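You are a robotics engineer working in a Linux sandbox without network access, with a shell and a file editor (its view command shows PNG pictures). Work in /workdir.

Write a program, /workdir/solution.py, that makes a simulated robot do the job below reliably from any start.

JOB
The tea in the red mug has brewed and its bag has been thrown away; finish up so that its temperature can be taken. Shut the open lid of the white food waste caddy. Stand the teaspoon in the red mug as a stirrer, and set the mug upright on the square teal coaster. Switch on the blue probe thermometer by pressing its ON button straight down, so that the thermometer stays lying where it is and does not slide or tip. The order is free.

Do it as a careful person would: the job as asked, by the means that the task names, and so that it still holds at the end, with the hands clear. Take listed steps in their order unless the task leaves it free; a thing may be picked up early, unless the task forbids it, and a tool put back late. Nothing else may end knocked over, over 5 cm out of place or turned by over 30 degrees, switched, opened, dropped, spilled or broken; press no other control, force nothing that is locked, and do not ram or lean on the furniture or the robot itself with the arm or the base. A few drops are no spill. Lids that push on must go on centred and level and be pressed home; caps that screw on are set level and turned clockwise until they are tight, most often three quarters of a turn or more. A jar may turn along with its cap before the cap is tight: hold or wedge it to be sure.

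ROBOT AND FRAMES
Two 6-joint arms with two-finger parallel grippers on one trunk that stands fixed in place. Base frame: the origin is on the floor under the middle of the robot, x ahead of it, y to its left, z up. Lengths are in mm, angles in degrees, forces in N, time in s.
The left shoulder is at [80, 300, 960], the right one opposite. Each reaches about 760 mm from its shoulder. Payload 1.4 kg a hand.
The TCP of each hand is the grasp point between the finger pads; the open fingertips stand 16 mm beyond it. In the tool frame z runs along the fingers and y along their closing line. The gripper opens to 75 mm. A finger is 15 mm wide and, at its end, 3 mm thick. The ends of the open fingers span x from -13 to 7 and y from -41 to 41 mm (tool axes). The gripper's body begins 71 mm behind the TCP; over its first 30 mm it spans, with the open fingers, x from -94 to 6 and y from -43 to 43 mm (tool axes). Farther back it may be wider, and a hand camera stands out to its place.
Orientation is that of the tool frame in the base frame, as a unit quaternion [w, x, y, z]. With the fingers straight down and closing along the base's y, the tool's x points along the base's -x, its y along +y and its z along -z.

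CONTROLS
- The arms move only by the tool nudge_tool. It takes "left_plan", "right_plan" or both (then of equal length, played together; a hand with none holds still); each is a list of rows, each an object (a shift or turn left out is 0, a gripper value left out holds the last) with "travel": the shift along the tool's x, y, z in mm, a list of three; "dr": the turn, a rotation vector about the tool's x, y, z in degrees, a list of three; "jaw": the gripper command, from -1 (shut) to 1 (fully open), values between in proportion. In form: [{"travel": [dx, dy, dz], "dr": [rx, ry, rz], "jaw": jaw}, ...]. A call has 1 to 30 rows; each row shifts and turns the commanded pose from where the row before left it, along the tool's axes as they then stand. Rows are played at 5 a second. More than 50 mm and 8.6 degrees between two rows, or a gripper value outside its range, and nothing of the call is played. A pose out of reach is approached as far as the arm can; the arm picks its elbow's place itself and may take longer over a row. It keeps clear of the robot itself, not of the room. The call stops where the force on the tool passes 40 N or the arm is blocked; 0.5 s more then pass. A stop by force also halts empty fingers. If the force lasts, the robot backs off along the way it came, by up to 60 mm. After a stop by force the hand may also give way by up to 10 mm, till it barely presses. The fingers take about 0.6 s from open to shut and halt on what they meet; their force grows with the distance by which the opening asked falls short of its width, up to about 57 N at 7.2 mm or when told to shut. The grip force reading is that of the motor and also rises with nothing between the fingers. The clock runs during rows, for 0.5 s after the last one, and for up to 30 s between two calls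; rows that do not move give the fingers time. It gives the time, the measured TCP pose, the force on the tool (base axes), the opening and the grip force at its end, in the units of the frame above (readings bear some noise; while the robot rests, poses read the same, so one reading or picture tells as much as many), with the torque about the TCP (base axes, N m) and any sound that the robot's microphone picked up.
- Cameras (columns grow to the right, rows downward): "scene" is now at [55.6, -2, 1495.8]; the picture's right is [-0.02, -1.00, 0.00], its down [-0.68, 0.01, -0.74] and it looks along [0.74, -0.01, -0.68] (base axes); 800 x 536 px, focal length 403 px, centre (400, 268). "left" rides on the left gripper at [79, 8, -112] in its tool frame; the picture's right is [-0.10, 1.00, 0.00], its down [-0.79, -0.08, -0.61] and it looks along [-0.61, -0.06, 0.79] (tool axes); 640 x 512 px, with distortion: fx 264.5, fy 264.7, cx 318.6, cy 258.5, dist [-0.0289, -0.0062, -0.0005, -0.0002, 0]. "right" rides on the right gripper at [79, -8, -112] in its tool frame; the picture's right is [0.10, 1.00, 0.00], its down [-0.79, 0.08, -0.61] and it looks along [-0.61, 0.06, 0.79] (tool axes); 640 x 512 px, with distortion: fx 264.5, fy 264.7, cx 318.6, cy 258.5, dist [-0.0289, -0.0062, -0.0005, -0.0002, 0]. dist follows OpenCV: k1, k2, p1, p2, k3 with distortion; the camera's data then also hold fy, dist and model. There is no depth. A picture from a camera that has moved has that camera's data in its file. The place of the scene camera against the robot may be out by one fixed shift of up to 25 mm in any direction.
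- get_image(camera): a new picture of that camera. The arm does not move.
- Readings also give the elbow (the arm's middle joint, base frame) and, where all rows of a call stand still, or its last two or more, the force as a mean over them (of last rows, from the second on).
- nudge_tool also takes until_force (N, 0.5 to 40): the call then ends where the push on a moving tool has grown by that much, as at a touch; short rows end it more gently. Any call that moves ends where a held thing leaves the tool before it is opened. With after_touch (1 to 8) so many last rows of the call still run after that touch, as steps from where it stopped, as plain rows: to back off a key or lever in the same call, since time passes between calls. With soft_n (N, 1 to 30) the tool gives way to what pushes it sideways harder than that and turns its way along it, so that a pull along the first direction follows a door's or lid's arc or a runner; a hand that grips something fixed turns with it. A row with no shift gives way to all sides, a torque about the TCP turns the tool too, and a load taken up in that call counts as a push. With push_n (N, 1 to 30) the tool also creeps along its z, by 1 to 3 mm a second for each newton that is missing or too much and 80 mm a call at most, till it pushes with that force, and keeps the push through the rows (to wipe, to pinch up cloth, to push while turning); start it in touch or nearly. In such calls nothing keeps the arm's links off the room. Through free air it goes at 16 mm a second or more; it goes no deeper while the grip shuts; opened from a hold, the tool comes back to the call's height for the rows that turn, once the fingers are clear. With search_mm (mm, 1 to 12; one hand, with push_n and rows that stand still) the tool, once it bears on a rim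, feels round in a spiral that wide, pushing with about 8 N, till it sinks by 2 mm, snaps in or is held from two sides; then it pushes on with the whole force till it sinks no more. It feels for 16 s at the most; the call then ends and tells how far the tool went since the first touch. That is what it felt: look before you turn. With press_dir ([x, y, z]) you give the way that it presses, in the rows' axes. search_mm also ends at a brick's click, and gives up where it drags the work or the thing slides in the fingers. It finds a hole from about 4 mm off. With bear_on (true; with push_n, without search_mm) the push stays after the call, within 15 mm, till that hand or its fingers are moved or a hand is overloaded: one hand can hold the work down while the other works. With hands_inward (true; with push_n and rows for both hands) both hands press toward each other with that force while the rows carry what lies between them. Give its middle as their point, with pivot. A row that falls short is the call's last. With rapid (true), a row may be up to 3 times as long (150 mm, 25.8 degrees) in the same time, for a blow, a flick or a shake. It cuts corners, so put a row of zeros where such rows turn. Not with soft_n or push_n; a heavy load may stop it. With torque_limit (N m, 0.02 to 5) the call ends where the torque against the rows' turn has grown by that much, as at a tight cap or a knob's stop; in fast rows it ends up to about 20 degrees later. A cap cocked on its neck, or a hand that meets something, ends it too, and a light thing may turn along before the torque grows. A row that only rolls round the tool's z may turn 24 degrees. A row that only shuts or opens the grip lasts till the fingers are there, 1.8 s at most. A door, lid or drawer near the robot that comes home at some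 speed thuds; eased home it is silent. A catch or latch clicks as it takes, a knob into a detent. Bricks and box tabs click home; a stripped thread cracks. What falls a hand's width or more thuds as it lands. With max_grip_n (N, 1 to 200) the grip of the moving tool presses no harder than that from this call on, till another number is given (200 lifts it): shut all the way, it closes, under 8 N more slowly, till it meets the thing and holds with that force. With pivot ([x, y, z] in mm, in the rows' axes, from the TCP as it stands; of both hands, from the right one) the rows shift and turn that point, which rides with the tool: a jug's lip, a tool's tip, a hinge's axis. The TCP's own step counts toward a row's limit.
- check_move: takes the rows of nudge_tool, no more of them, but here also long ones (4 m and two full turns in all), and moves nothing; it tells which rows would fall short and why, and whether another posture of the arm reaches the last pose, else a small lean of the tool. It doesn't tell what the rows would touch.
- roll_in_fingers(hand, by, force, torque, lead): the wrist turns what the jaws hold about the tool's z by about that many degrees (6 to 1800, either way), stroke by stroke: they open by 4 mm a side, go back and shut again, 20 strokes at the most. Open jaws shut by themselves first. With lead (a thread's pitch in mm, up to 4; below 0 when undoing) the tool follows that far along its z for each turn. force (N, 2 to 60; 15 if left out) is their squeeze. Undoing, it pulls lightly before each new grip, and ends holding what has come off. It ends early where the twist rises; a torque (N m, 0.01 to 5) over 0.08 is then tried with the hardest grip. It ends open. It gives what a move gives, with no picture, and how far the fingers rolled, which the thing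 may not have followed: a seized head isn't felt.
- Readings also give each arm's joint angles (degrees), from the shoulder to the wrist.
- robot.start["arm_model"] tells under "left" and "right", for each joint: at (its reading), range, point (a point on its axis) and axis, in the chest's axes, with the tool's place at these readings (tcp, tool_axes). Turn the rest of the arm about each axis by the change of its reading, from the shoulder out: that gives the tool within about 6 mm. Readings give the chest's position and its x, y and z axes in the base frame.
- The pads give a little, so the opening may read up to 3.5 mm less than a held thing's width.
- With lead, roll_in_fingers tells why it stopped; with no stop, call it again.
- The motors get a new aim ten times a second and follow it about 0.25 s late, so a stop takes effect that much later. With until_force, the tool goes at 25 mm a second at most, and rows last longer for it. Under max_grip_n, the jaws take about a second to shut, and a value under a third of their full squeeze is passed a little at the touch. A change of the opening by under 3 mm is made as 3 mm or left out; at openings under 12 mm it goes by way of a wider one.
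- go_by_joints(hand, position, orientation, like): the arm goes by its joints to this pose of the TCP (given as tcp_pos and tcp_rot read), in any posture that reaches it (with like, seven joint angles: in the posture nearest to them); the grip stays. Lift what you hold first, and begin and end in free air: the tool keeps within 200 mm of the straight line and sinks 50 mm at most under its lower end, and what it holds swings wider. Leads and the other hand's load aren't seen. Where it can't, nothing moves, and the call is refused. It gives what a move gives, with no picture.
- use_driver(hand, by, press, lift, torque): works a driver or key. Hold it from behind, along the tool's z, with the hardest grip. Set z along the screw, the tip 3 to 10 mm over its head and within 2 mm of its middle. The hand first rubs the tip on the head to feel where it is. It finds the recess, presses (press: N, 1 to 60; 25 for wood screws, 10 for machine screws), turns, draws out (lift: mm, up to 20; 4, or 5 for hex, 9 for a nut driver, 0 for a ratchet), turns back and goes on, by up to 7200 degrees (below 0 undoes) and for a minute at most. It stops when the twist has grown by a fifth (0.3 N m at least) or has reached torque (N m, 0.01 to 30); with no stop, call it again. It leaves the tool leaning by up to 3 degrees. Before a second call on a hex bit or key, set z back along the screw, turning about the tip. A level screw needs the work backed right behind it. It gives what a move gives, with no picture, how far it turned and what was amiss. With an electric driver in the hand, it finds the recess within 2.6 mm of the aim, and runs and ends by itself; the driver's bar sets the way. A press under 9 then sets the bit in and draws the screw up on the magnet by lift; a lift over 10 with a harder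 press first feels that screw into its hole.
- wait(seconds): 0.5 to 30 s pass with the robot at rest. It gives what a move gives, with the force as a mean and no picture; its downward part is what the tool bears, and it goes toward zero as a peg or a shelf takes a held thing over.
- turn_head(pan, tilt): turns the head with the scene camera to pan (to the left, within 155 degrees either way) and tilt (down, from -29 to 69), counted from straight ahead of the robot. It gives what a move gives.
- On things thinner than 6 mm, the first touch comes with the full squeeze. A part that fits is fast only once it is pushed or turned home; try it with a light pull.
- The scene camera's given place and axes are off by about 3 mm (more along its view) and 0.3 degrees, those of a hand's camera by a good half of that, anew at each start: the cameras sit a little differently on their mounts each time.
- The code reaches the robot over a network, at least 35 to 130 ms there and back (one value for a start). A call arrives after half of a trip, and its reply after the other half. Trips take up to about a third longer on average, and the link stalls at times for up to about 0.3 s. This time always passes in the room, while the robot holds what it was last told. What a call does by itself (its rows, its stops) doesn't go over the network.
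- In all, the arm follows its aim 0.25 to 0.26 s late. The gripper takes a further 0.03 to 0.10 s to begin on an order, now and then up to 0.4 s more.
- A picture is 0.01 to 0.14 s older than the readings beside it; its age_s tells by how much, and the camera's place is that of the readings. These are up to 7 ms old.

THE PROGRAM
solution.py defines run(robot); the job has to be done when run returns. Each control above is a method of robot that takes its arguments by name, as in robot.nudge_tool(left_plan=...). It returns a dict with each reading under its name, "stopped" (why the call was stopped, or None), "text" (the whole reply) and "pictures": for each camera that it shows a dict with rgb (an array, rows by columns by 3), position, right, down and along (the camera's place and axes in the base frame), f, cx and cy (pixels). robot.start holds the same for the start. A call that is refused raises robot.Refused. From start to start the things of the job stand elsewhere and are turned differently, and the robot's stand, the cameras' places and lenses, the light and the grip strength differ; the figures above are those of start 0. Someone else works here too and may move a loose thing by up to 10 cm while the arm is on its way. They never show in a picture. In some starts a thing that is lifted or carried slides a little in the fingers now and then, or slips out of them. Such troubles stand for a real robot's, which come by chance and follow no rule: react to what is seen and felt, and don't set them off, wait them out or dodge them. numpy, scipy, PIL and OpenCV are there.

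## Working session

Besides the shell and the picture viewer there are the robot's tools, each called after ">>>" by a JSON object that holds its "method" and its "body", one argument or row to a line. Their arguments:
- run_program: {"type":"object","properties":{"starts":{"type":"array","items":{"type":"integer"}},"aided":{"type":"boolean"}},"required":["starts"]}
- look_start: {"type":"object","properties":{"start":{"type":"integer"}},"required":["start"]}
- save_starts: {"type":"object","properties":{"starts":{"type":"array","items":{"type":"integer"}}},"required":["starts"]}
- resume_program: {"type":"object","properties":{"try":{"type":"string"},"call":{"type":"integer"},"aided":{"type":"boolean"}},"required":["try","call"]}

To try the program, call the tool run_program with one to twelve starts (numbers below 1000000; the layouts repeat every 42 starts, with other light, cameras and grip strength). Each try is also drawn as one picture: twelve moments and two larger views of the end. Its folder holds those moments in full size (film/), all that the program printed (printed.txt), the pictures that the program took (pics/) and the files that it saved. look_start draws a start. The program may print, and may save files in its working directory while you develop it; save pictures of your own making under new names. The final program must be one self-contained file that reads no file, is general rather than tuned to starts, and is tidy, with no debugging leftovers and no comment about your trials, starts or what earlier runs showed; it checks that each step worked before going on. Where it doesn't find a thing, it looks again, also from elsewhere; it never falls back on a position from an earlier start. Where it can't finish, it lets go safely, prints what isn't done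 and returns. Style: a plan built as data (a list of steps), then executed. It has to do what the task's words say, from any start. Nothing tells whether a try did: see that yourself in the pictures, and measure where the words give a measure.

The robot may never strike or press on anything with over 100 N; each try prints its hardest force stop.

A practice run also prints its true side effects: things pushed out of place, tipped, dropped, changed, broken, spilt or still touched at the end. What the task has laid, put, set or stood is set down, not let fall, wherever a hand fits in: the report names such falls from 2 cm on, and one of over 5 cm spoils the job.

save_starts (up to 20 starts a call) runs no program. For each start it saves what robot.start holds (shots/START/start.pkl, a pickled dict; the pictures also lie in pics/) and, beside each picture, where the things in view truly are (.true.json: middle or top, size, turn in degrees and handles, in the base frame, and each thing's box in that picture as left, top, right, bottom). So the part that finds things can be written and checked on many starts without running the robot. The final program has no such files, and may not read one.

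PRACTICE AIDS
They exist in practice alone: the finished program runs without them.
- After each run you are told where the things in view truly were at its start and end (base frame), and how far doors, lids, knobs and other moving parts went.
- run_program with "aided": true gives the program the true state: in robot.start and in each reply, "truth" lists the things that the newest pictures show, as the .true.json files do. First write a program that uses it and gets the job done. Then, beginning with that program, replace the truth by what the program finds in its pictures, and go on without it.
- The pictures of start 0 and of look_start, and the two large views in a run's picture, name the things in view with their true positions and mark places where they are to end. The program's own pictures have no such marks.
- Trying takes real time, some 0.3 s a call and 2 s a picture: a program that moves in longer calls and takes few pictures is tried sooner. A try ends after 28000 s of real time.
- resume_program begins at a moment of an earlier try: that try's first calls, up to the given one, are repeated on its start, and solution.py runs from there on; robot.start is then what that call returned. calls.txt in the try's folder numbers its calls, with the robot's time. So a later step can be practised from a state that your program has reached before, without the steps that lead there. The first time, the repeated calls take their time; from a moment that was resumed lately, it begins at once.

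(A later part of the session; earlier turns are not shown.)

```bash
cd /workdir && ls && wc -l src/*.py dev/*.py && cat build.sh && ls runs | tail -20
```

```text
build.sh
dev
old
pics
runs
shots
solution.py
src
start0
tabl.py
   202 src/10_geom.py
   151 src/20_things.py
   107 src/30_view.py
   223 src/40_see.py
   171 src/50_hand.py
   133 src/60_plan.py
   216 src/70_kitchen.py
   206 src/80_handling.py
   280 src/90_job.py
    60 dev/base0.py
    20 dev/c1.py
    31 dev/cal0.py
    22 dev/common.py
    26 dev/e1.py
    19 dev/e2.py
    23 dev/e3.py
    25 dev/e4.py
    28 dev/e5.py
    23 dev/e6.py
    43 dev/err1.py
    11 dev/err2.py
    18 dev/exp_common.py
    25 dev/kin0.py
    27 dev/lib.py
    35 dev/lib0.py
    11 dev/mont.py
    18 dev/odd.py
    23 dev/show.py
     6 dev/sub.py
    25 dev/t_bias.py
    25 dev/t_fing.py
    10 dev/t_fit.py
    22 dev/t_fr.py
    13 dev/t_hold.py
    11 dev/t_hold2.py
    14 dev/t_hold3.py
     9 dev/t_lid.py
    19 dev/t_man.py
    33 dev/t_plan.py
    16 dev/t_pos.py
    20 dev/t_scene.py
    12 dev/t_shape.py
    55 dev/t_shape2.py
    21 dev/t_stir.py
    92 dev/trace.py
     7 dev/x_aims.py
    22 dev/x_handle.py
    12 dev/x_path.py
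  2621 total
#!/bin/bash
# build.sh files... -> solution.py
cat "$@" > /workdir/solution.py
016_start7
016_start9
017_start0
017_start18
018_start0
018_start20
018_start22
018_start28
018_start4
018_start7
019_start28
019_start43
019_start44
019_start47
019_start50
019_start52
019_start61
019_start64
020_start47
021_start47
```

```bash
cd /workdir && cat src/10*.py src/20*.py
```

```text
import copy
from collections import namedtuple

import cv2
import numpy as np
from scipy.optimize import least_squares
from scipy.spatial import ConvexHull
from scipy.spatial.transform import Rotation

UP = np.array([0.0, 0.0, 1.0])
WORKTOP = 900.0


class Trouble(Exception):
    """A step did not go as planned."""


# ---------------------------------------------------------------- geometry

def turn(axis, degrees):
    """Rotation matrices about the x (0), y (1) or z (2) axis."""
    a = np.radians(np.asarray(degrees, float))
    i, j = (axis + 1) % 3, (axis + 2) % 3
    m = np.zeros(a.shape + (3, 3))
    m[..., axis, axis] = 1
    m[..., i, i] = m[..., j, j] = np.cos(a)
    m[..., j, i] = np.sin(a)
    m[..., i, j] = -np.sin(a)
    return m


def from_vector(degrees):
    return Rotation.from_rotvec(np.radians(degrees)).as_matrix()


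def to_vector(rot):
    return np.degrees(Rotation.from_matrix(rot).as_rotvec())


def inverse(rot):
    return np.swapaxes(rot, -1, -2)


def apply(rot, vector):
    return np.einsum("...ij,...j->...i", rot, np.asarray(vector, float))


def norm(vector):
    return np.sqrt(np.einsum("...i,...i->...", vector, vector))


def unit(vector):
    return vector / np.maximum(norm(vector), 1e-9)[..., None]


def wrap(degrees):
    return (degrees + 180) % 360 - 180


def bearing(vector):
    return np.degrees(np.arctan2(vector[..., 1], vector[..., 0]))


def along(degrees):
    """The level unit vector with this bearing."""
    return turn(2, degrees)[..., 0]


def aimed(heading, pitch, roll=0.0):
    """Tool axes with the fingers swung from straight down toward a heading."""
    return turn(2, heading) @ turn(1, 180 - np.asarray(pitch, float)) @ turn(2, roll)


def grid(*axes):
    """All combinations of the given values, one flat array for each."""
    return [a.ravel() for a in np.meshgrid(*axes, indexing="ij")]


def vectors(*components):
    return np.stack(np.broadcast_arrays(*components), axis=-1).astype(float)


def box(low, high):
    return vectors(*grid(*zip(low, high)))


class Pose(namedtuple("Pose", "pos rot")):
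    """A place with its axes, or an array of such."""

    def __matmul__(self, other):
        return Pose(self.pos + apply(self.rot, other.pos), self.rot @ other.rot)

    def __add__(self, shift):
        return Pose(self.pos + shift, self.rot)

    def pick(self, index):
        return Pose(self.pos[index], self.rot[index])

    def undone(self):
        return Pose(-apply(inverse(self.rot), self.pos), inverse(self.rot))

    def carry(self, points):
        """Points given in the pose's own axes, in the base frame."""
        return self.pos[..., None, :] + np.asarray(points, float) @ inverse(self.rot)

    def local(self, points):
        return (points - self.pos) @ self.rot

    @property
    def yaw(self):
        return bearing(self.rot[..., 0])

    @property
    def tilt(self):
        return np.degrees(np.arccos(np.clip(self.rot[..., 2, 2], -1, 1)))


def lying(x, y, yaw, height=WORKTOP):
    return Pose(vectors(x, y, height, yaw)[..., :3], turn(2, yaw))


def joined(poses):
    return Pose(np.concatenate([p.pos.reshape(-1, 3) for p in poses]),
                np.concatenate([p.rot.reshape(-1, 3, 3) for p in poses]))


def eased(count):
    """Shares of a move, a row each, for it to start and end gently."""
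    share = np.arange(1, int(count) + 2)[:, None] / (int(count) + 1)
    return 0.4 * share + 0.6 * share ** 2 * (3 - 2 * share)


def straight(start, end, step):
    """The poses along a straight move; step is a row's mean length."""
    shift, twist = end.pos - start.pos, to_vector(end.rot @ start.rot.T)
    share = eased(max(norm(shift) / step, norm(twist) / min(5.5, 0.4 * step)))
    return Pose(start.pos + share * shift, from_vector(share * twist) @ start.rot)


class Linkage:
    """One arm's kinematics. Its angles are heading, shoulder, elbow, wrist pitch, yaw and roll."""

    def __init__(self, model, chest):
        joints = [i for i, (low, high) in enumerate(model["range"]) if high > low]
        point = np.array(model["point"])[joints] + chest
        axis = np.array(model["axis"])[joints]
        tool = Pose(np.array(model["tcp"]) + chest, np.array(model["tool_axes"]).T)
        wrist = point[5] + axis[5] * (axis[5] @ (point[4] - point[5]))
        self.base = np.array([point[0, 0], point[0, 1], point[1, 2]])
        self.shoulder = norm(point[1] - self.base)
        self.links = norm(np.diff([point[1], point[2], point[3], wrist], axis=0))
        self.tool = -tool.local(wrist)
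        sense = np.sign([axis[0, 2], 1, 1, 1, axis[4] @ tool.rot[:, 0], axis[5] @ tool.rot[:, 2]])
        play = np.array(model["range"])[joints] - np.array(model["at"])[joints, None]
        self.limits = np.sort(self.angles(tool)[:, None] + sense[:, None] * play)
        self.limits[2, 0] = 10.0

    def joints(self, angles):
        """The places of the shoulder, the elbow and the two wrist joints."""
        lean = np.radians(np.cumsum(angles[..., 1:4], axis=-1))
        out = along(angles[..., 0])
        places = [self.base + self.shoulder * out]
        for i, length in enumerate(self.links):
            places.append(places[-1] + length * (np.sin(lean[..., i, None]) * out + np.cos(lean[..., i, None]) * UP))
        return np.stack(places, axis=-2)

    def pose(self, angles):
        rot = (turn(2, angles[..., 0]) @ turn(1, angles[..., 1:4].sum(axis=-1))
               @ turn(0, angles[..., 4]) @ turn(2, angles[..., 5]))
        return Pose(self.joints(angles)[..., 3, :] + apply(rot, self.tool), rot)

    def angles(self, pose):
        """The angles for a pose; out of reach, the elbow's is negative."""
        wrist = pose.pos - apply(pose.rot, self.tool) - self.base
        heading = bearing(wrist)
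        m = turn(2, -heading) @ pose.rot
        lean = np.arctan2(m[..., 0, 2], m[..., 2, 2])
        lean = np.where(lean < -0.5, lean + 2 * np.pi, lean)
        upper, fore, short = self.links
        out = norm(wrist[..., :2]) - self.shoulder - short * np.sin(lean)
        up = wrist[..., 2] - short * np.cos(lean)
        cosine = (out ** 2 + up ** 2 - upper ** 2 - fore ** 2) / (2 * upper * fore)
        elbow = np.arccos(np.clip(cosine, -1, 1)) - np.sqrt(2 * np.maximum(cosine - 1, 0))
        shoulder = np.arctan2(out, up) - np.arctan2(fore * np.sin(elbow), upper + fore * np.cos(elbow))
        rest = [shoulder, elbow, lean - shoulder - elbow,
                -np.arcsin(np.clip(m[..., 1, 2], -1, 1)), np.arctan2(m[..., 1, 0], m[..., 1, 1])]
        return vectors(heading, *np.degrees(rest))

    def levers(self, angles):
        """Metres that the TCP moves for a radian of each joint, one row a joint."""
        return (self.pose(angles + 0.01 * np.eye(6)).pos - self.pose(angles).pos) / np.radians(10.0)

    def slack(self, angles):
        """Degrees left to the nearest joint limit; two millimetres of reach count as a degree."""
        below, bend = angles - self.limits[:, 0], np.radians(angles[..., 2])
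        below[..., 2] = 33 * bend * np.abs(bend) - 1
        return np.minimum(below, self.limits[:, 1] - angles).min(axis=-1)

    def within_limits(self, angles):
        """The nearest angles that the arm can take; a stretched arm keeps pointing the same way."""
        low, high = self.limits.T + [[0.5], [-0.5]]
        return np.clip(angles + np.maximum(low[2] - angles[..., [2]], 0) * [0, -0.5, 1, -0.5, 0, 0], low, high)


# ---------------------------------------------------------------- the things

class Part:
    """A convex piece of one colour."""

    def __init__(self, colour, *points):
        self.colour, self.points = colour, np.vstack(points)
        hull = ConvexHull(self.points)
        self.planes = np.unique(hull.equations.round(5), axis=0)
        face, corner = grid(range(len(hull.simplices)), range(3))
        other = hull.neighbors[face, corner]
        ends = np.stack([hull.simplices[face, (corner + i) % 3] for i in (1, 2)], axis=1)
        self.edges, self.sides = self.points[ends], hull.equations[np.stack([face, other], axis=1)]

    def outline(self, eye):
        """The edges that bound the piece as seen from a point."""
        facing = self.sides @ np.r_[eye, 1] > 0
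        return self.edges[facing[:, 0] & ~facing[:, 1]]

    def hit(self, eye, rays):
        """How far each ray runs before it meets the piece."""
        speed = rays @ self.planes[:, :3].T
        run = -(self.planes @ np.r_[eye, 1]) / np.where(np.abs(speed) < 1e-9, 1e-9, speed)
        enter = np.where(speed < 0, run, 0).max(axis=-1)
        return np.where(enter < np.where(speed < 0, np.inf, run).min(axis=-1), enter, np.inf)


def ring(length, width, radius, height, middle=0.0):
    """A level rectangle with rounded corners, by its half sizes."""
    angles = np.concatenate([np.linspace(a, a + 90, 7) for a in range(0, 360, 90)])
    corners = np.repeat([[1, 1, 0], [-1, 1, 0], [-1, -1, 0], [1, -1, 0]], 7, axis=0)
    return corners * [length - radius, width - radius, 0] + radius * along(angles) + [middle, 0, height]


def disc(radius, height, middle=0.0):
    return radius * along(np.arange(0, 360, 10)) + [middle, 0, height]


def tube(colour, radius, line):
    """Round bars that join points given as (x, z)."""
    ball = radius * unit(np.delete(vectors(*grid(*[(-1, 0, 1)] * 3)), 13, axis=0))
    return [Part(colour, ball + [a[0], 0, a[1]], ball + [b[0], 0, b[1]]) for a, b in zip(line, line[1:])]


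def block(low, high, rounding=0.0):
    """An obstacle: a box with rounded upright edges."""
    return (np.add(low, high) / 2, np.subtract(high, low) / 2, rounding)


class Thing:
    """Coloured parts to recognise it by, blocks to keep clear of, and balls (x, y, z, radius) that it sweeps."""

    def __init__(self, name, parts, blocks, balls=()):
        self.name, self.parts, self.blocks, self.balls = name, parts, blocks, np.array(balls, float)
        self.pose = None

    def at(self, pose):
        other = copy.copy(self)
        other.pose = pose
        return other

    def corners(self):
        points = np.vstack([part.points for part in self.parts])
        return self.pose.carry(box(points.min(axis=0), points.max(axis=0)))

    def gap(self, points):
        local, gaps = self.pose.local(points), []
        for middle, half, rounding in self.blocks:
            out = np.abs(local - middle) - half
            level = norm(np.maximum(out[..., :2] + rounding, 0)) - rounding
            gaps.append(np.hypot(np.maximum(level, 0), np.maximum(out[..., 2], 0))
                        + np.minimum(np.maximum(level, out[..., 2]), 0))
        return np.min(gaps, axis=0)


MUG_HEIGHT, MUG_FLOOR, MUG_WEIGHT = 92.0, 6.0, 4.5
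COASTER_HEIGHT = 6.0
SPOON_TIP = np.array([67.0, 0.0, 7.0])
BUTTON = np.array([-34.0, 0.0, 21.0])
HINGE = np.array([30.0, 0.0, 218.0])
LID_OPEN = 75.0
STIRRER_ROOM = block([-52, -52, MUG_HEIGHT], [52, 52, 140], 52)
LID_TAB, LID_TOP = np.array([-118.0, 0.0, 11.0]), np.array([-62.0, 0.0, 57.0])


def make_mug():
    """Its x points to the handle."""
    handle = tube("red", 5.5, [(39, 75), (61, 75), (72, 66), (72, 33), (61, 20), (39, 19)])
    body = [Part("red", disc(37, 0), disc(39, 4), disc(39, MUG_HEIGHT)),
            Part("white", disc(35, MUG_HEIGHT - 1), disc(35, MUG_HEIGHT + 0.1))]
    blocks = [block([-39, -39, 0], [39, 39, MUG_HEIGHT], 39), block([39, -6, 14], [78, 6, 81])]
    foot = [[x, y, 10, 11] for x, y, _ in 30 * along(range(0, 360, 30))]
    return Thing("mug", body + handle, blocks, foot + [[0, 0, 70, 40], [62, 0, 30, 16], [62, 0, 65, 16]])


def make_coaster():
    low, high = [-47.5, -47.5, 0], [47.5, 47.5, COASTER_HEIGHT]
    return Thing("coaster", [Part("teal", box([-47.5, -47.5, 5], high))], [block(low, high)])


def make_thermometer():
    """Its origin lies under the middle of the body, and its x points along the probe."""
    body = [ring(50 - inset, 16 - inset, 4 - inset / 2, z) for z, inset in ((0, 3), (3, 0), (13, 0), (16, 3))]
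    parts = [Part("blue", *body), Part("white", disc(8, 16, BUTTON[0]), disc(8, BUTTON[2], BUTTON[0]))]
    return Thing("thermometer", parts + tube("steel", 1.8, [(50, 8), (163, 8)]),
                 [block([-50, -16, 0], [50, 16, 21]), block([50, -2, 0], [165, 2, 10])])


def make_spoon():
    """Its x points from the handle to the bowl."""
    stations = [(-67, 2, 2), (-64, 4.5, 2), (-55, 6, 2), (10, 3, 8), (27, 3, 7)]
    handle = [[x, side * half, z - under] for x, half, z in stations for side in (-1, 1) for under in (0, 1.5)]
    bowl = disc(1, 0) * [21.5, 14, 0] + [45.5, 0, 7]
    parts = [Part("steel", handle[:16]), Part("steel", handle[12:]), Part("steel", bowl, [[45, 0, 0]])]
    balls = [[-60, 0, 4, 8], [-30, 0, 4, 7], [-5, 0, 6, 7], [20, 0, 6, 8], [50, 0, 5, 17]]
    return Thing("spoon", parts, [block([-67, -6, 0], [25, 6, 9]), block([24, -14, 0], [67, 14, 9], 12)], balls)


def make_caddy():
    """Its x points to the back."""
    parts = [Part("white", ring(50, 74, 16, 0), ring(63, 89, 25, 176)),
             Part("green", ring(64, 91, 26, 176), ring(67, 93, 26, 215)),
             Part("inside", ring(64, 90, 24, 214), ring(64, 90, 24, 215.1)),
             Part("covered", box([25, -95, 214], [68, 95, 218]))]
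    return Thing("caddy", parts, [block([-58, -83, 0], [58, 83, 100], 18), block([-67, -93, 100], [67, 93, 218], 18)])


def make_lid():
    """Its origin lies on the hinge, and its tab points along -x."""
    parts = [Part("grey", ring(66, 93, 30, 0, -30), ring(62, 94, 30, 29, -30), ring(59, 76, 27, 56, -30)),
             Part("white", ring(57, 63, 10, 49, -36), ring(53, 60, 10, 60, -36)),
             Part("grey", box([-118, -27, 0], [-95, 27, 11])),
             Part("shade", ring(66, 93, 30, -0.1, -30), ring(66, 93, 30, 0.1, -30)),
             Part("shade", box([-118, -27, -0.1], [-95, 27, 0.1]))]
    return Thing("lid", parts, [block([-96, -94, 0], [36, 94, 60], 20), block([-118, -27, 0], [-95, 27, 11])])


def lid_pose(angle):
    """The lid's axes in the caddy's, when it stands open by the angle."""
    return Pose(HINGE, turn(1, angle))


def make_room(front, caddy):
    """The worktop with its front edge, and the wall, the cupboard and the trunk around the work."""
    home = Pose(np.zeros(3), np.eye(3))
    walls = [block([front + 600, -2000, 0], [3000, 2000, 3000]), block([front + 280, -2000, 1360], [3000, 2000, 3000]),
             block([front + 300, -2000, 0], [3000, caddy.pose.pos[1] - 650, 3000]), block([-200, -160, 0], [150, 160, 1600])]
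    return [Thing("worktop", [], [block([front, -2000, 0], [3000, 2000, WORKTOP])]).at(home),
            Thing("walls", [], walls).at(home)]
```

```bash
cd /workdir && cat src/30*.py src/40*.py
```

```text
# ---------------------------------------------------------------- pictures

def without_cast(rgb):
    """The picture with its pale colours made grey on the whole."""
    pixels = rgb[::4, ::4].reshape(-1, 3)
    high, low = pixels.max(axis=1), pixels.min(axis=1)
    pale = pixels[(low > 0.78 * high) & (low > 40) & (high < 240)]
    return rgb * np.median(pale.mean(axis=1, keepdims=True) / pale, axis=0) if len(pale) > 100 else rgb


class View:
    """A picture with its camera."""

    def __init__(self, picture):
        self.rgb = np.ascontiguousarray(picture["rgb"])
        axes = np.stack([picture["right"], picture["down"], picture["along"]], axis=1)
        self.pose = Pose(np.array(picture["position"], float), Rotation.from_matrix(axes).as_matrix())
        self.focal = np.array([picture["f"], picture.get("fy", picture["f"])])
        self.centre = np.array([picture["cx"], picture["cy"]]) - 0.5
        self.radial = np.array(picture.get("dist", np.zeros(5)))[:2]
        self.clear = np.ones(self.rgb.shape[:2], np.uint8)
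        self.smooth = cv2.GaussianBlur(without_cast(self.rgb.astype(np.float32)), (0, 0), 0.6)

    def stretch(self, xy):
        r2 = np.minimum((xy ** 2).sum(-1, keepdims=True), 3.0)
        return 1 + self.radial[0] * r2 + self.radial[1] * r2 ** 2

    def project(self, points):
        local = self.pose.local(points)
        xy = local[..., :2] / np.maximum(local[..., 2:], 1e-3)
        return self.centre + self.focal * xy * self.stretch(xy)

    def rays(self, pixels):
        xy = seen = (np.asarray(pixels, float) - self.centre) / self.focal
        for _ in range(6):
            xy = seen / self.stretch(xy)
        return vectors(xy[..., 0], xy[..., 1], 1) @ self.pose.rot.T

    def on_level(self, pixels, height):
        """Where the pixels' rays meet a level plane."""
        rays = self.rays(pixels)
        return self.pose.pos + rays * (height - self.pose.pos[2]) / np.minimum(rays[..., 2:], -1e-3)

    def colours(self, pixels):
        return sample(self.smooth, pixels)

    def shows(self, pixels):
        """Whether pixels lie in the picture and are not covered by the robot."""
        return sample(self.clear, pixels) > 0

    def hide(self, points, margin=0):
        """Marks the convex hull of points as covered."""
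        ahead = points[self.pose.local(points)[:, 2] > 5]
        if len(ahead) > 2:
            hull = cv2.convexHull(np.clip(self.project(ahead), -4000, 4000).astype(np.int32))
            cv2.fillConvexPoly(self.clear, hull, 0)
            cv2.polylines(self.clear, [hull], True, 0, 2 * margin + 1)

    def masked(self, hulls, margin=0):
        """A copy in which more is covered."""
        other = copy.copy(self)
        other.clear = self.clear.copy()
        for points in hulls:
            other.hide(points, margin)
        return other


def sample(image, pixels):
    """The image's values at an array of pixels; zero outside."""
    shape = pixels.shape[:-1] + image.shape[2:]
    if not pixels.size:
        return np.zeros(shape)
    places = np.clip(pixels, -9, 9000).astype(np.float32).reshape(-1, pixels.shape[-2], 2)
    return cv2.remap(image, places, None, cv2.INTER_LINEAR).reshape(shape)


def edge_planes(view):
    """Normals of the planes through the camera and the picture's straight edges, with weights."""
    grey = cv2.cvtColor(view.rgb, cv2.COLOR_RGB2GRAY)
    grey = (255 * (grey / 255.0) ** 0.6).astype(np.uint8)
    found = cv2.createLineSegmentDetector().detect(grey)[0]
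    ends = np.zeros((0, 2, 2)) if found is None else found.reshape(-1, 2, 2)
    length = norm(ends[:, 0] - ends[:, 1])
    keep = (length > 18) & view.shows(ends).all(axis=1) & view.shows(ends.mean(axis=1))
    rays = view.rays(ends[keep])
    return unit(np.cross(rays[:, 0], rays[:, 1])), np.minimum(length[keep], 80) / 40


def off_square(normals):
    """Degrees by which each edge misses the nearest of the room's three directions."""
    return np.degrees(np.abs(normals).min(axis=-1))


def room_turn(view):
    """The small turn that makes the picture's edges plumb, level and square, and its support."""
    normals, weight = edge_planes(view)
    if len(normals) < 12:
        return np.zeros(3), 0.0
    trials = vectors(*grid(*[np.arange(-9, 9.1, 1.5)] * 3))
    misses = off_square(normals @ inverse(from_vector(trials)))
    best = trials[np.argmax(np.exp(-(misses / 1.2) ** 2) @ weight)]
    for scale in (0.8, 0.3):
        best = least_squares(lambda v: off_square(normals @ from_vector(v).T) * weight, best,
                             loss="arctan", f_scale=scale).x
    return best, weight[off_square(normals @ from_vector(best).T) < 0.6].sum()


# ---------------------------------------------------------------- finding things in pictures

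# How a colour stands out: weights of red, green and blue, scaled so that a clear edge gives a contrast of 1.
TINTS = {"red": [4, -2, -2], "teal": [-7, 3.5, 3.5], "blue": [-7, 0, 7], "green": [-13, 29, -16]}
# Ranges of hue and the least saturation, to find patches worth a closer look, with the height of their middle.
PATCHES = {"mug": (-16, 14, 0.5, 46), "coaster": (150, 192, 0.3, 6), "thermometer": (190, 225, 0.25, 12),
           "caddy": (58, 125, 0.13, 197)}
# The turns to try at a likely place, and how far to search around it.
HUNTS = {"mug": (range(-180, 180, 12), 24), "coaster": (range(-45, 45, 10), 24), "spoon": ((-6, 0, 6), 4),
         "thermometer": (range(-180, 180, 10), 24), "caddy": (range(-20, 21, 10), 48)}
# The share of its outline that a picture has to bear out for a thing to count as seen.
LEAST_SUPPORT = 0.58

Contour = namedtuple("Contour", "points pixels normals tints leeway share")
Fix = namedtuple("Fix", "pose support")


def contour(view, thing, others=(), spacing=3.0):
    """Points at which a thing's colours should end in a picture, with the outward normals there."""
    points, ahead, colours = [], [], []
    for part in thing.parts:
        edges = part.outline(thing.pose.local(view.pose.pos)).reshape(-1, 2, 3)
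        ends = view.project(thing.pose.carry(edges))
        length = np.minimum(norm(ends[:, 1] - ends[:, 0]), 500)
        at = np.arange(spacing / 2, length.sum(), spacing)
        i = np.searchsorted(np.cumsum(length), at)
        way = edges[i, 0] - edges[i, 1]
        points.append(edges[i, 1] + way * ((np.cumsum(length)[i] - at) / length[i])[:, None])
        ahead.append(points[-1] + 0.1 * unit(way))
        colours += [part.colour] * len(at)
    points, colours = np.vstack(points), np.array(colours, str)
    pixels = view.project(thing.pose.carry(points))
    normals = unit(view.project(thing.pose.carry(np.vstack(ahead))) - pixels)[:, ::-1] * [1, -1]
    rays = view.rays(pixels + np.array([-2.2, -0.7, 0.7, 2.2])[:, None, None] * normals)
    parts = [(t.pose, part) for t in (thing, *others) for part in t.parts]
    runs = [part.hit(pose.local(view.pose.pos), rays @ pose.rot) for pose, part in parts]
    across = np.array([part.colour for _, part in parts] + [""])[np.argmin(runs + [np.full(rays.shape[:2], 1e6)], axis=0)]
    outward = across[1] == colours
    normals, across = np.where(outward[:, None], normals, -normals), np.where(outward, across, across[::-1])
    tints = np.array([TINTS.get(a, -np.array(TINTS.get(b, [0, 0, 0]))) for a, b in across[1:3].T]).reshape(-1, 3)
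    narrow = (np.isin(across[1:3], list(TINTS)) & (across[1:3] != across[::3])).any(axis=0)
    clean = (across[1] == colours) & (across[2] != colours) & ~narrow & (colours != "covered")
    keep = clean & view.shows(pixels - 3 * normals) & view.shows(pixels + 3 * normals)
    leeway = np.maximum(1.5, 1.8 * view.focal[0] / norm(thing.pose.carry(points) - view.pose.pos))[:, None]
    return Contour(points[keep], pixels[keep], normals[keep], tints[keep].astype(np.float32), leeway[keep],
                   keep.sum() / max(clean.sum(), 1))


def contrast(view, pixels, line, reach):
    """How much the picture changes across a contour, in the sense that its colours call for; 1 is a clear edge."""
    inner, outer = (view.colours(pixels + side * reach * line.normals) for side in (-1, 1))
    level = inner.sum(-1) + 30, outer.sum(-1) + 30
    tinted = ((inner - outer) * line.tints).sum(-1) / np.minimum(np.maximum(*level), 1.5 * np.minimum(*level) + 60)
    return np.where(line.tints.any(-1), tinted, np.abs(np.log((inner + 10) / (outer + 10))).max(axis=-1) / 0.33)


def clarity(view, pixels, line):
    """From 0 to 1, how clearly the picture has an edge at each point of a contour; mere texture doesn't count."""
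    def step(offsets):
        return np.abs(np.log((view.colours(pixels + offsets) + 10) / (view.colours(pixels - offsets) + 10))).max(axis=-1)

    plain = (step(line.leeway * line.normals) - step(line.leeway * line.normals[:, ::-1] * [1, -1])) / 0.16
    glossy = np.minimum(plain, contrast(view, pixels, line, 2.5 * line.leeway))
    return np.clip(np.where(line.tints.any(-1), np.maximum(contrast(view, pixels, line, line.leeway), glossy), plain), 0, 1)


def search(view, thing, others, turns, span, step, heights=(0,)):
    """Tries a thing at places and turns around its pose, and gives it in the best."""
    shifts = vectors(*grid(*[np.arange(-span, span + 0.1, step)] * 2, heights))
    size = step * view.focal[0] / norm(thing.pose.pos - view.pose.pos)
    best = -np.inf, thing.pose
    for angle in turns:
        pose = Pose(thing.pose.pos, turn(2, angle) @ thing.pose.rot)
        line = contour(view, thing.at(pose), others, max(2.5, size))
        pixels = view.project(pose.carry(line.points) + shifts[:, None])
        value = np.clip(contrast(view, pixels, line, max(1.5, 0.7 * size)), -0.2, 1) - 0.4
        score = (value * view.shows(pixels)).sum(axis=1) - 0.004 * abs(angle) - 0.002 * norm(shifts)
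        if score.max() > best[0]:
            best = score.max(), pose + shifts[score.argmax()]
    return thing.at(best[1])


def snap(view, thing, others, spread, reaches=(7, 4, 3, 2), pivot=None):
    """Fits a thing's contour to the picture's edges.

    Spread tells how far it may shift and turn, in its own axes or those of a pivot."""
    def moved(x):
        return pivot @ Pose(x[..., :3], from_vector(x[..., 3:])) @ pivot.undone() @ thing.pose

    pivot = pivot or thing.pose
    x, firmness = np.zeros(6), np.diag(1.0 / np.square(spread))
    for reach in reaches:
        line = contour(view, thing.at(moved(x)), others)
        if len(line.points) < 8:
            return Fix(thing.pose, 0.0)
        offsets = np.arange(-reach, reach + 0.1, 0.25)[:, None]
        inner, outer = (view.colours(line.pixels + (offsets[..., None] + side) * line.normals) for side in (-0.8, 0.8))
        slope = np.where(line.tints.any(-1), ((inner - outer) * line.tints).sum(-1), np.abs(inner - outer).sum(-1))
        found = offsets[(slope * np.exp(-0.5 * (offsets / reach) ** 2)).argmax(axis=0)]
        edge = line.pixels + found * line.normals
        trust = clarity(view, edge, line) * (np.abs(found[:, 0]) < reach)
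        for _ in range(4):
            pixels = view.project(moved(x + 0.1 * np.eye(7, 6, -1)).carry(line.points))
            miss = ((pixels - edge) * line.normals).sum(-1)
            slopes, weight = (miss[1:] - miss[0]) / 0.1, 0.4 * trust / (1 + (miss[0] / (0.3 * reach)) ** 2)
            x = x - np.linalg.solve((slopes * weight) @ slopes.T + firmness, (slopes * weight) @ miss[0] + firmness @ x)
    return Fix(moved(x), clarity(view, pixels[0], line).mean() * min(1.0, 0.4 + 1.5 * line.share))


def plainness(view, spoon):
    """The share of a spoon's length along which the ground is alike on both its sides."""
    x = np.linspace(-70, 70, 20)
    sides = vectors(x, np.where(x > 20, 21, 13) * np.array([[1], [-1]]), 0)
    pixels = view.project(spoon.carry(sides))
    light = np.log(view.colours(pixels).sum(axis=-1) + 30)
    return np.mean((np.abs(light[0] - light[1]) < 0.45) | ~view.shows(pixels).all(axis=0))


def patch_seeds(view, thing):
    """Places on the worktop that lie under patches of the thing's colour."""
    low, high, saturation, height = PATCHES[thing.name]
    hue, strength, light = np.moveaxis(cv2.cvtColor(view.smooth, cv2.COLOR_RGB2HSV), -1, 0)
    mask = (np.abs(wrap(hue - (low + high) / 2)) < (high - low) / 2) & (strength > saturation) & (light > 35)
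    mask = cv2.morphologyEx(mask.astype(np.uint8) * view.clear, cv2.MORPH_CLOSE, np.ones((3, 3)))
    _, _, stats, middles = cv2.connectedComponentsWithStats(cv2.morphologyEx(mask, cv2.MORPH_OPEN, np.ones((3, 3))))
    places = view.on_level(middles[1:], WORKTOP + height)
    area = stats[1:, cv2.CC_STAT_AREA] * (view.pose.local(places)[:, 2] / view.focal[0]) ** 2
    likely = (area > 500) & (area < 20000) & in_bounds(places)
    back = 55 if thing.name == "caddy" else 0
    return [lying(x + back, y, 0) for x, y, _ in places[likely][np.argsort(-area[likely])[:5]]]


def in_bounds(places):
    """Whether places lie in the part of the worktop that the work could be on."""
    return (places[..., 0] > 300) & (places[..., 0] < 900) & (np.abs(places[..., 1]) < 620)


def spoon_seeds(view, spoon, others, count=10):
    """Poses in which the spoon's outline runs along edges of the worktop as seen from above."""
    cell = 2.0
    x, y = np.meshgrid(np.arange(300, 860, cell), np.arange(-480, 480, cell), indexing="ij")
    pixels = view.project(vectors(x, y, WORKTOP + 5))
    free = view.masked([other.pose.carry(part.points) for other in others for part in other.parts], margin=2)
    shown = cv2.erode(free.shows(pixels).astype(np.uint8), np.ones((3, 3)))
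    light = np.log(view.colours(pixels) + 10)
    slope = ((cv2.Sobel(light, cv2.CV_32F, 0, 1) + 1j * cv2.Sobel(light, cv2.CV_32F, 1, 0)) ** 2).mean(axis=-1)
    edges = (shown * slope / (np.abs(slope) + 0.25)).astype(np.complex64)
    above = copy.copy(view)
    above.pose = Pose(np.array([0, 0, WORKTOP + view.focal[0]]), turn(0, 180))
    above.clear = np.ones_like(view.clear)
    line = contour(above, spoon.at(lying(0, 0, 0)), spacing=2)
    yaws, scores = np.arange(0, 360, 4), []
    for yaw in yaws:
        kernel = np.zeros((75, 75), np.complex64)
        cells = np.round(apply(turn(2, yaw), line.points)[:, :2] / cell).astype(int) + 37
        np.add.at(kernel, tuple(cells.T), np.exp(2j * np.radians(yaw - bearing(line.normals))))
        scores.append(sum(cv2.filter2D(part(edges).copy(), -1, part(kernel).copy()) for part in (np.real, np.imag)))
    best, seeds = np.max(scores, axis=0) * (x < 790), []
    for _ in range(count):
        i, j = np.unravel_index(best.argmax(), best.shape)
        seeds.append(lying(x[i, j], y[i, j], yaws[np.argmax([score[i, j] for score in scores])]))
        best[max(i - 12, 0):i + 13, max(j - 12, 0):j + 13] = -np.inf
    return seeds


def front_edge(view):
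    """The x of the worktop's front edge, where the dark top ends above the pale doors."""
    x, y = np.meshgrid(np.arange(250, 560, 2.0), np.arange(-260, 260, 4.0), indexing="ij")
    pixels = view.project(vectors(x, y, WORKTOP - 30))
    light, shown = np.log(view.colours(pixels).sum(axis=-1) + 30), view.shows(pixels)
    drop = np.clip(light[:-6] - light[6:], -0.6, 0.6) * shown[:-6] * shown[6:]
    return x[drop.sum(axis=1).argmax() + 3, 0]


def refine(view, thing, others, turns, span):
    """The best fit of a thing that stands on the worktop within a span of its pose."""
    thing = search(view, thing, others, turns, span, span / 4)
    again = turns if thing.name == "mug" else (-6, -3, 0, 3, 6)
    thing = search(view, thing, others, again, 6, 2, heights=(-6, 0, 6))
    return snap(view, thing, others, [30, 30, 5, 0.3, 0.3, 10])


def hunt(view, thing, others):
    """Fits of a thing at each likely place in a picture."""
    seeds = spoon_seeds(view, thing, others) if thing.name == "spoon" else patch_seeds(view, thing)
    fits = [refine(view, thing.at(seed), others, *HUNTS[thing.name]) for seed in seeds]
    return [Fix(pose, support * (plainness(view, pose) if thing.name == "spoon" else 1)) for pose, support in fits]


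def best_fit(fits):
    return max(fits, key=lambda fix: fix.support, default=Fix(None, 0.0))


def lid_opening(view, lid, caddy):
    """The angle at which a caddy's lid stands."""
    trials = [lid.at(caddy.pose @ lid_pose(angle)) for angle in range(0, 81, 4)]
    fix = best_fit(snap(view, trial, [caddy], [0.7, 0.7, 0.7, 0.1, 10, 0.1], (5, 3, 2)) for trial in trials)
    return to_vector(caddy.pose.rot.T @ fix.pose.rot)[1], fix.support


def handle_scores(view, mug, others, yaws):
    """How much a picture speaks for a mug's handle pointing in each of some directions."""
    scores = []
    for yaw in yaws:
        line = contour(view, mug.at(Pose(mug.pose.pos, turn(2, yaw))), others)
        scores.append((clarity(view, line.pixels, line) - 0.5) @ (norm(line.points[:, :2]) > 42))
    return np.array(scores)


def stirrer_support(view, spoon, mug):
    """How well a picture bears out a spoon that stands in the mug with its flat side toward the camera."""
    mouth, view, fits = view.masked([mug.carry(disc(35, MUG_HEIGHT))]), copy.copy(view), []
    wall = view.masked([mug.carry(np.vstack([disc(39, 0), disc(39, MUG_HEIGHT)]))])
    view.clear = np.where(mouth.clear, wall.clear, view.clear)
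    for side, aside, lean in zip(*grid((0, 180), range(-54, 55, 9), (10, 19, 28, 37))):
        heading = bearing(mug.local(view.pose.pos)) + side + aside
        rot = turn(2, heading) @ turn(1, 90 + lean)
        at_rim = [SPOON_TIP[0] - (MUG_HEIGHT - MUG_FLOOR) / np.cos(np.radians(lean)), 0, 4]
        pose = mug @ Pose(33 * along(heading) + MUG_HEIGHT * UP - rot @ at_rim, rot)
        fits.append(snap(view, spoon.at(pose), [], [3, 3, 2, 3, 3, 4], (4, 2)))
    return best_fit(fits).support
```

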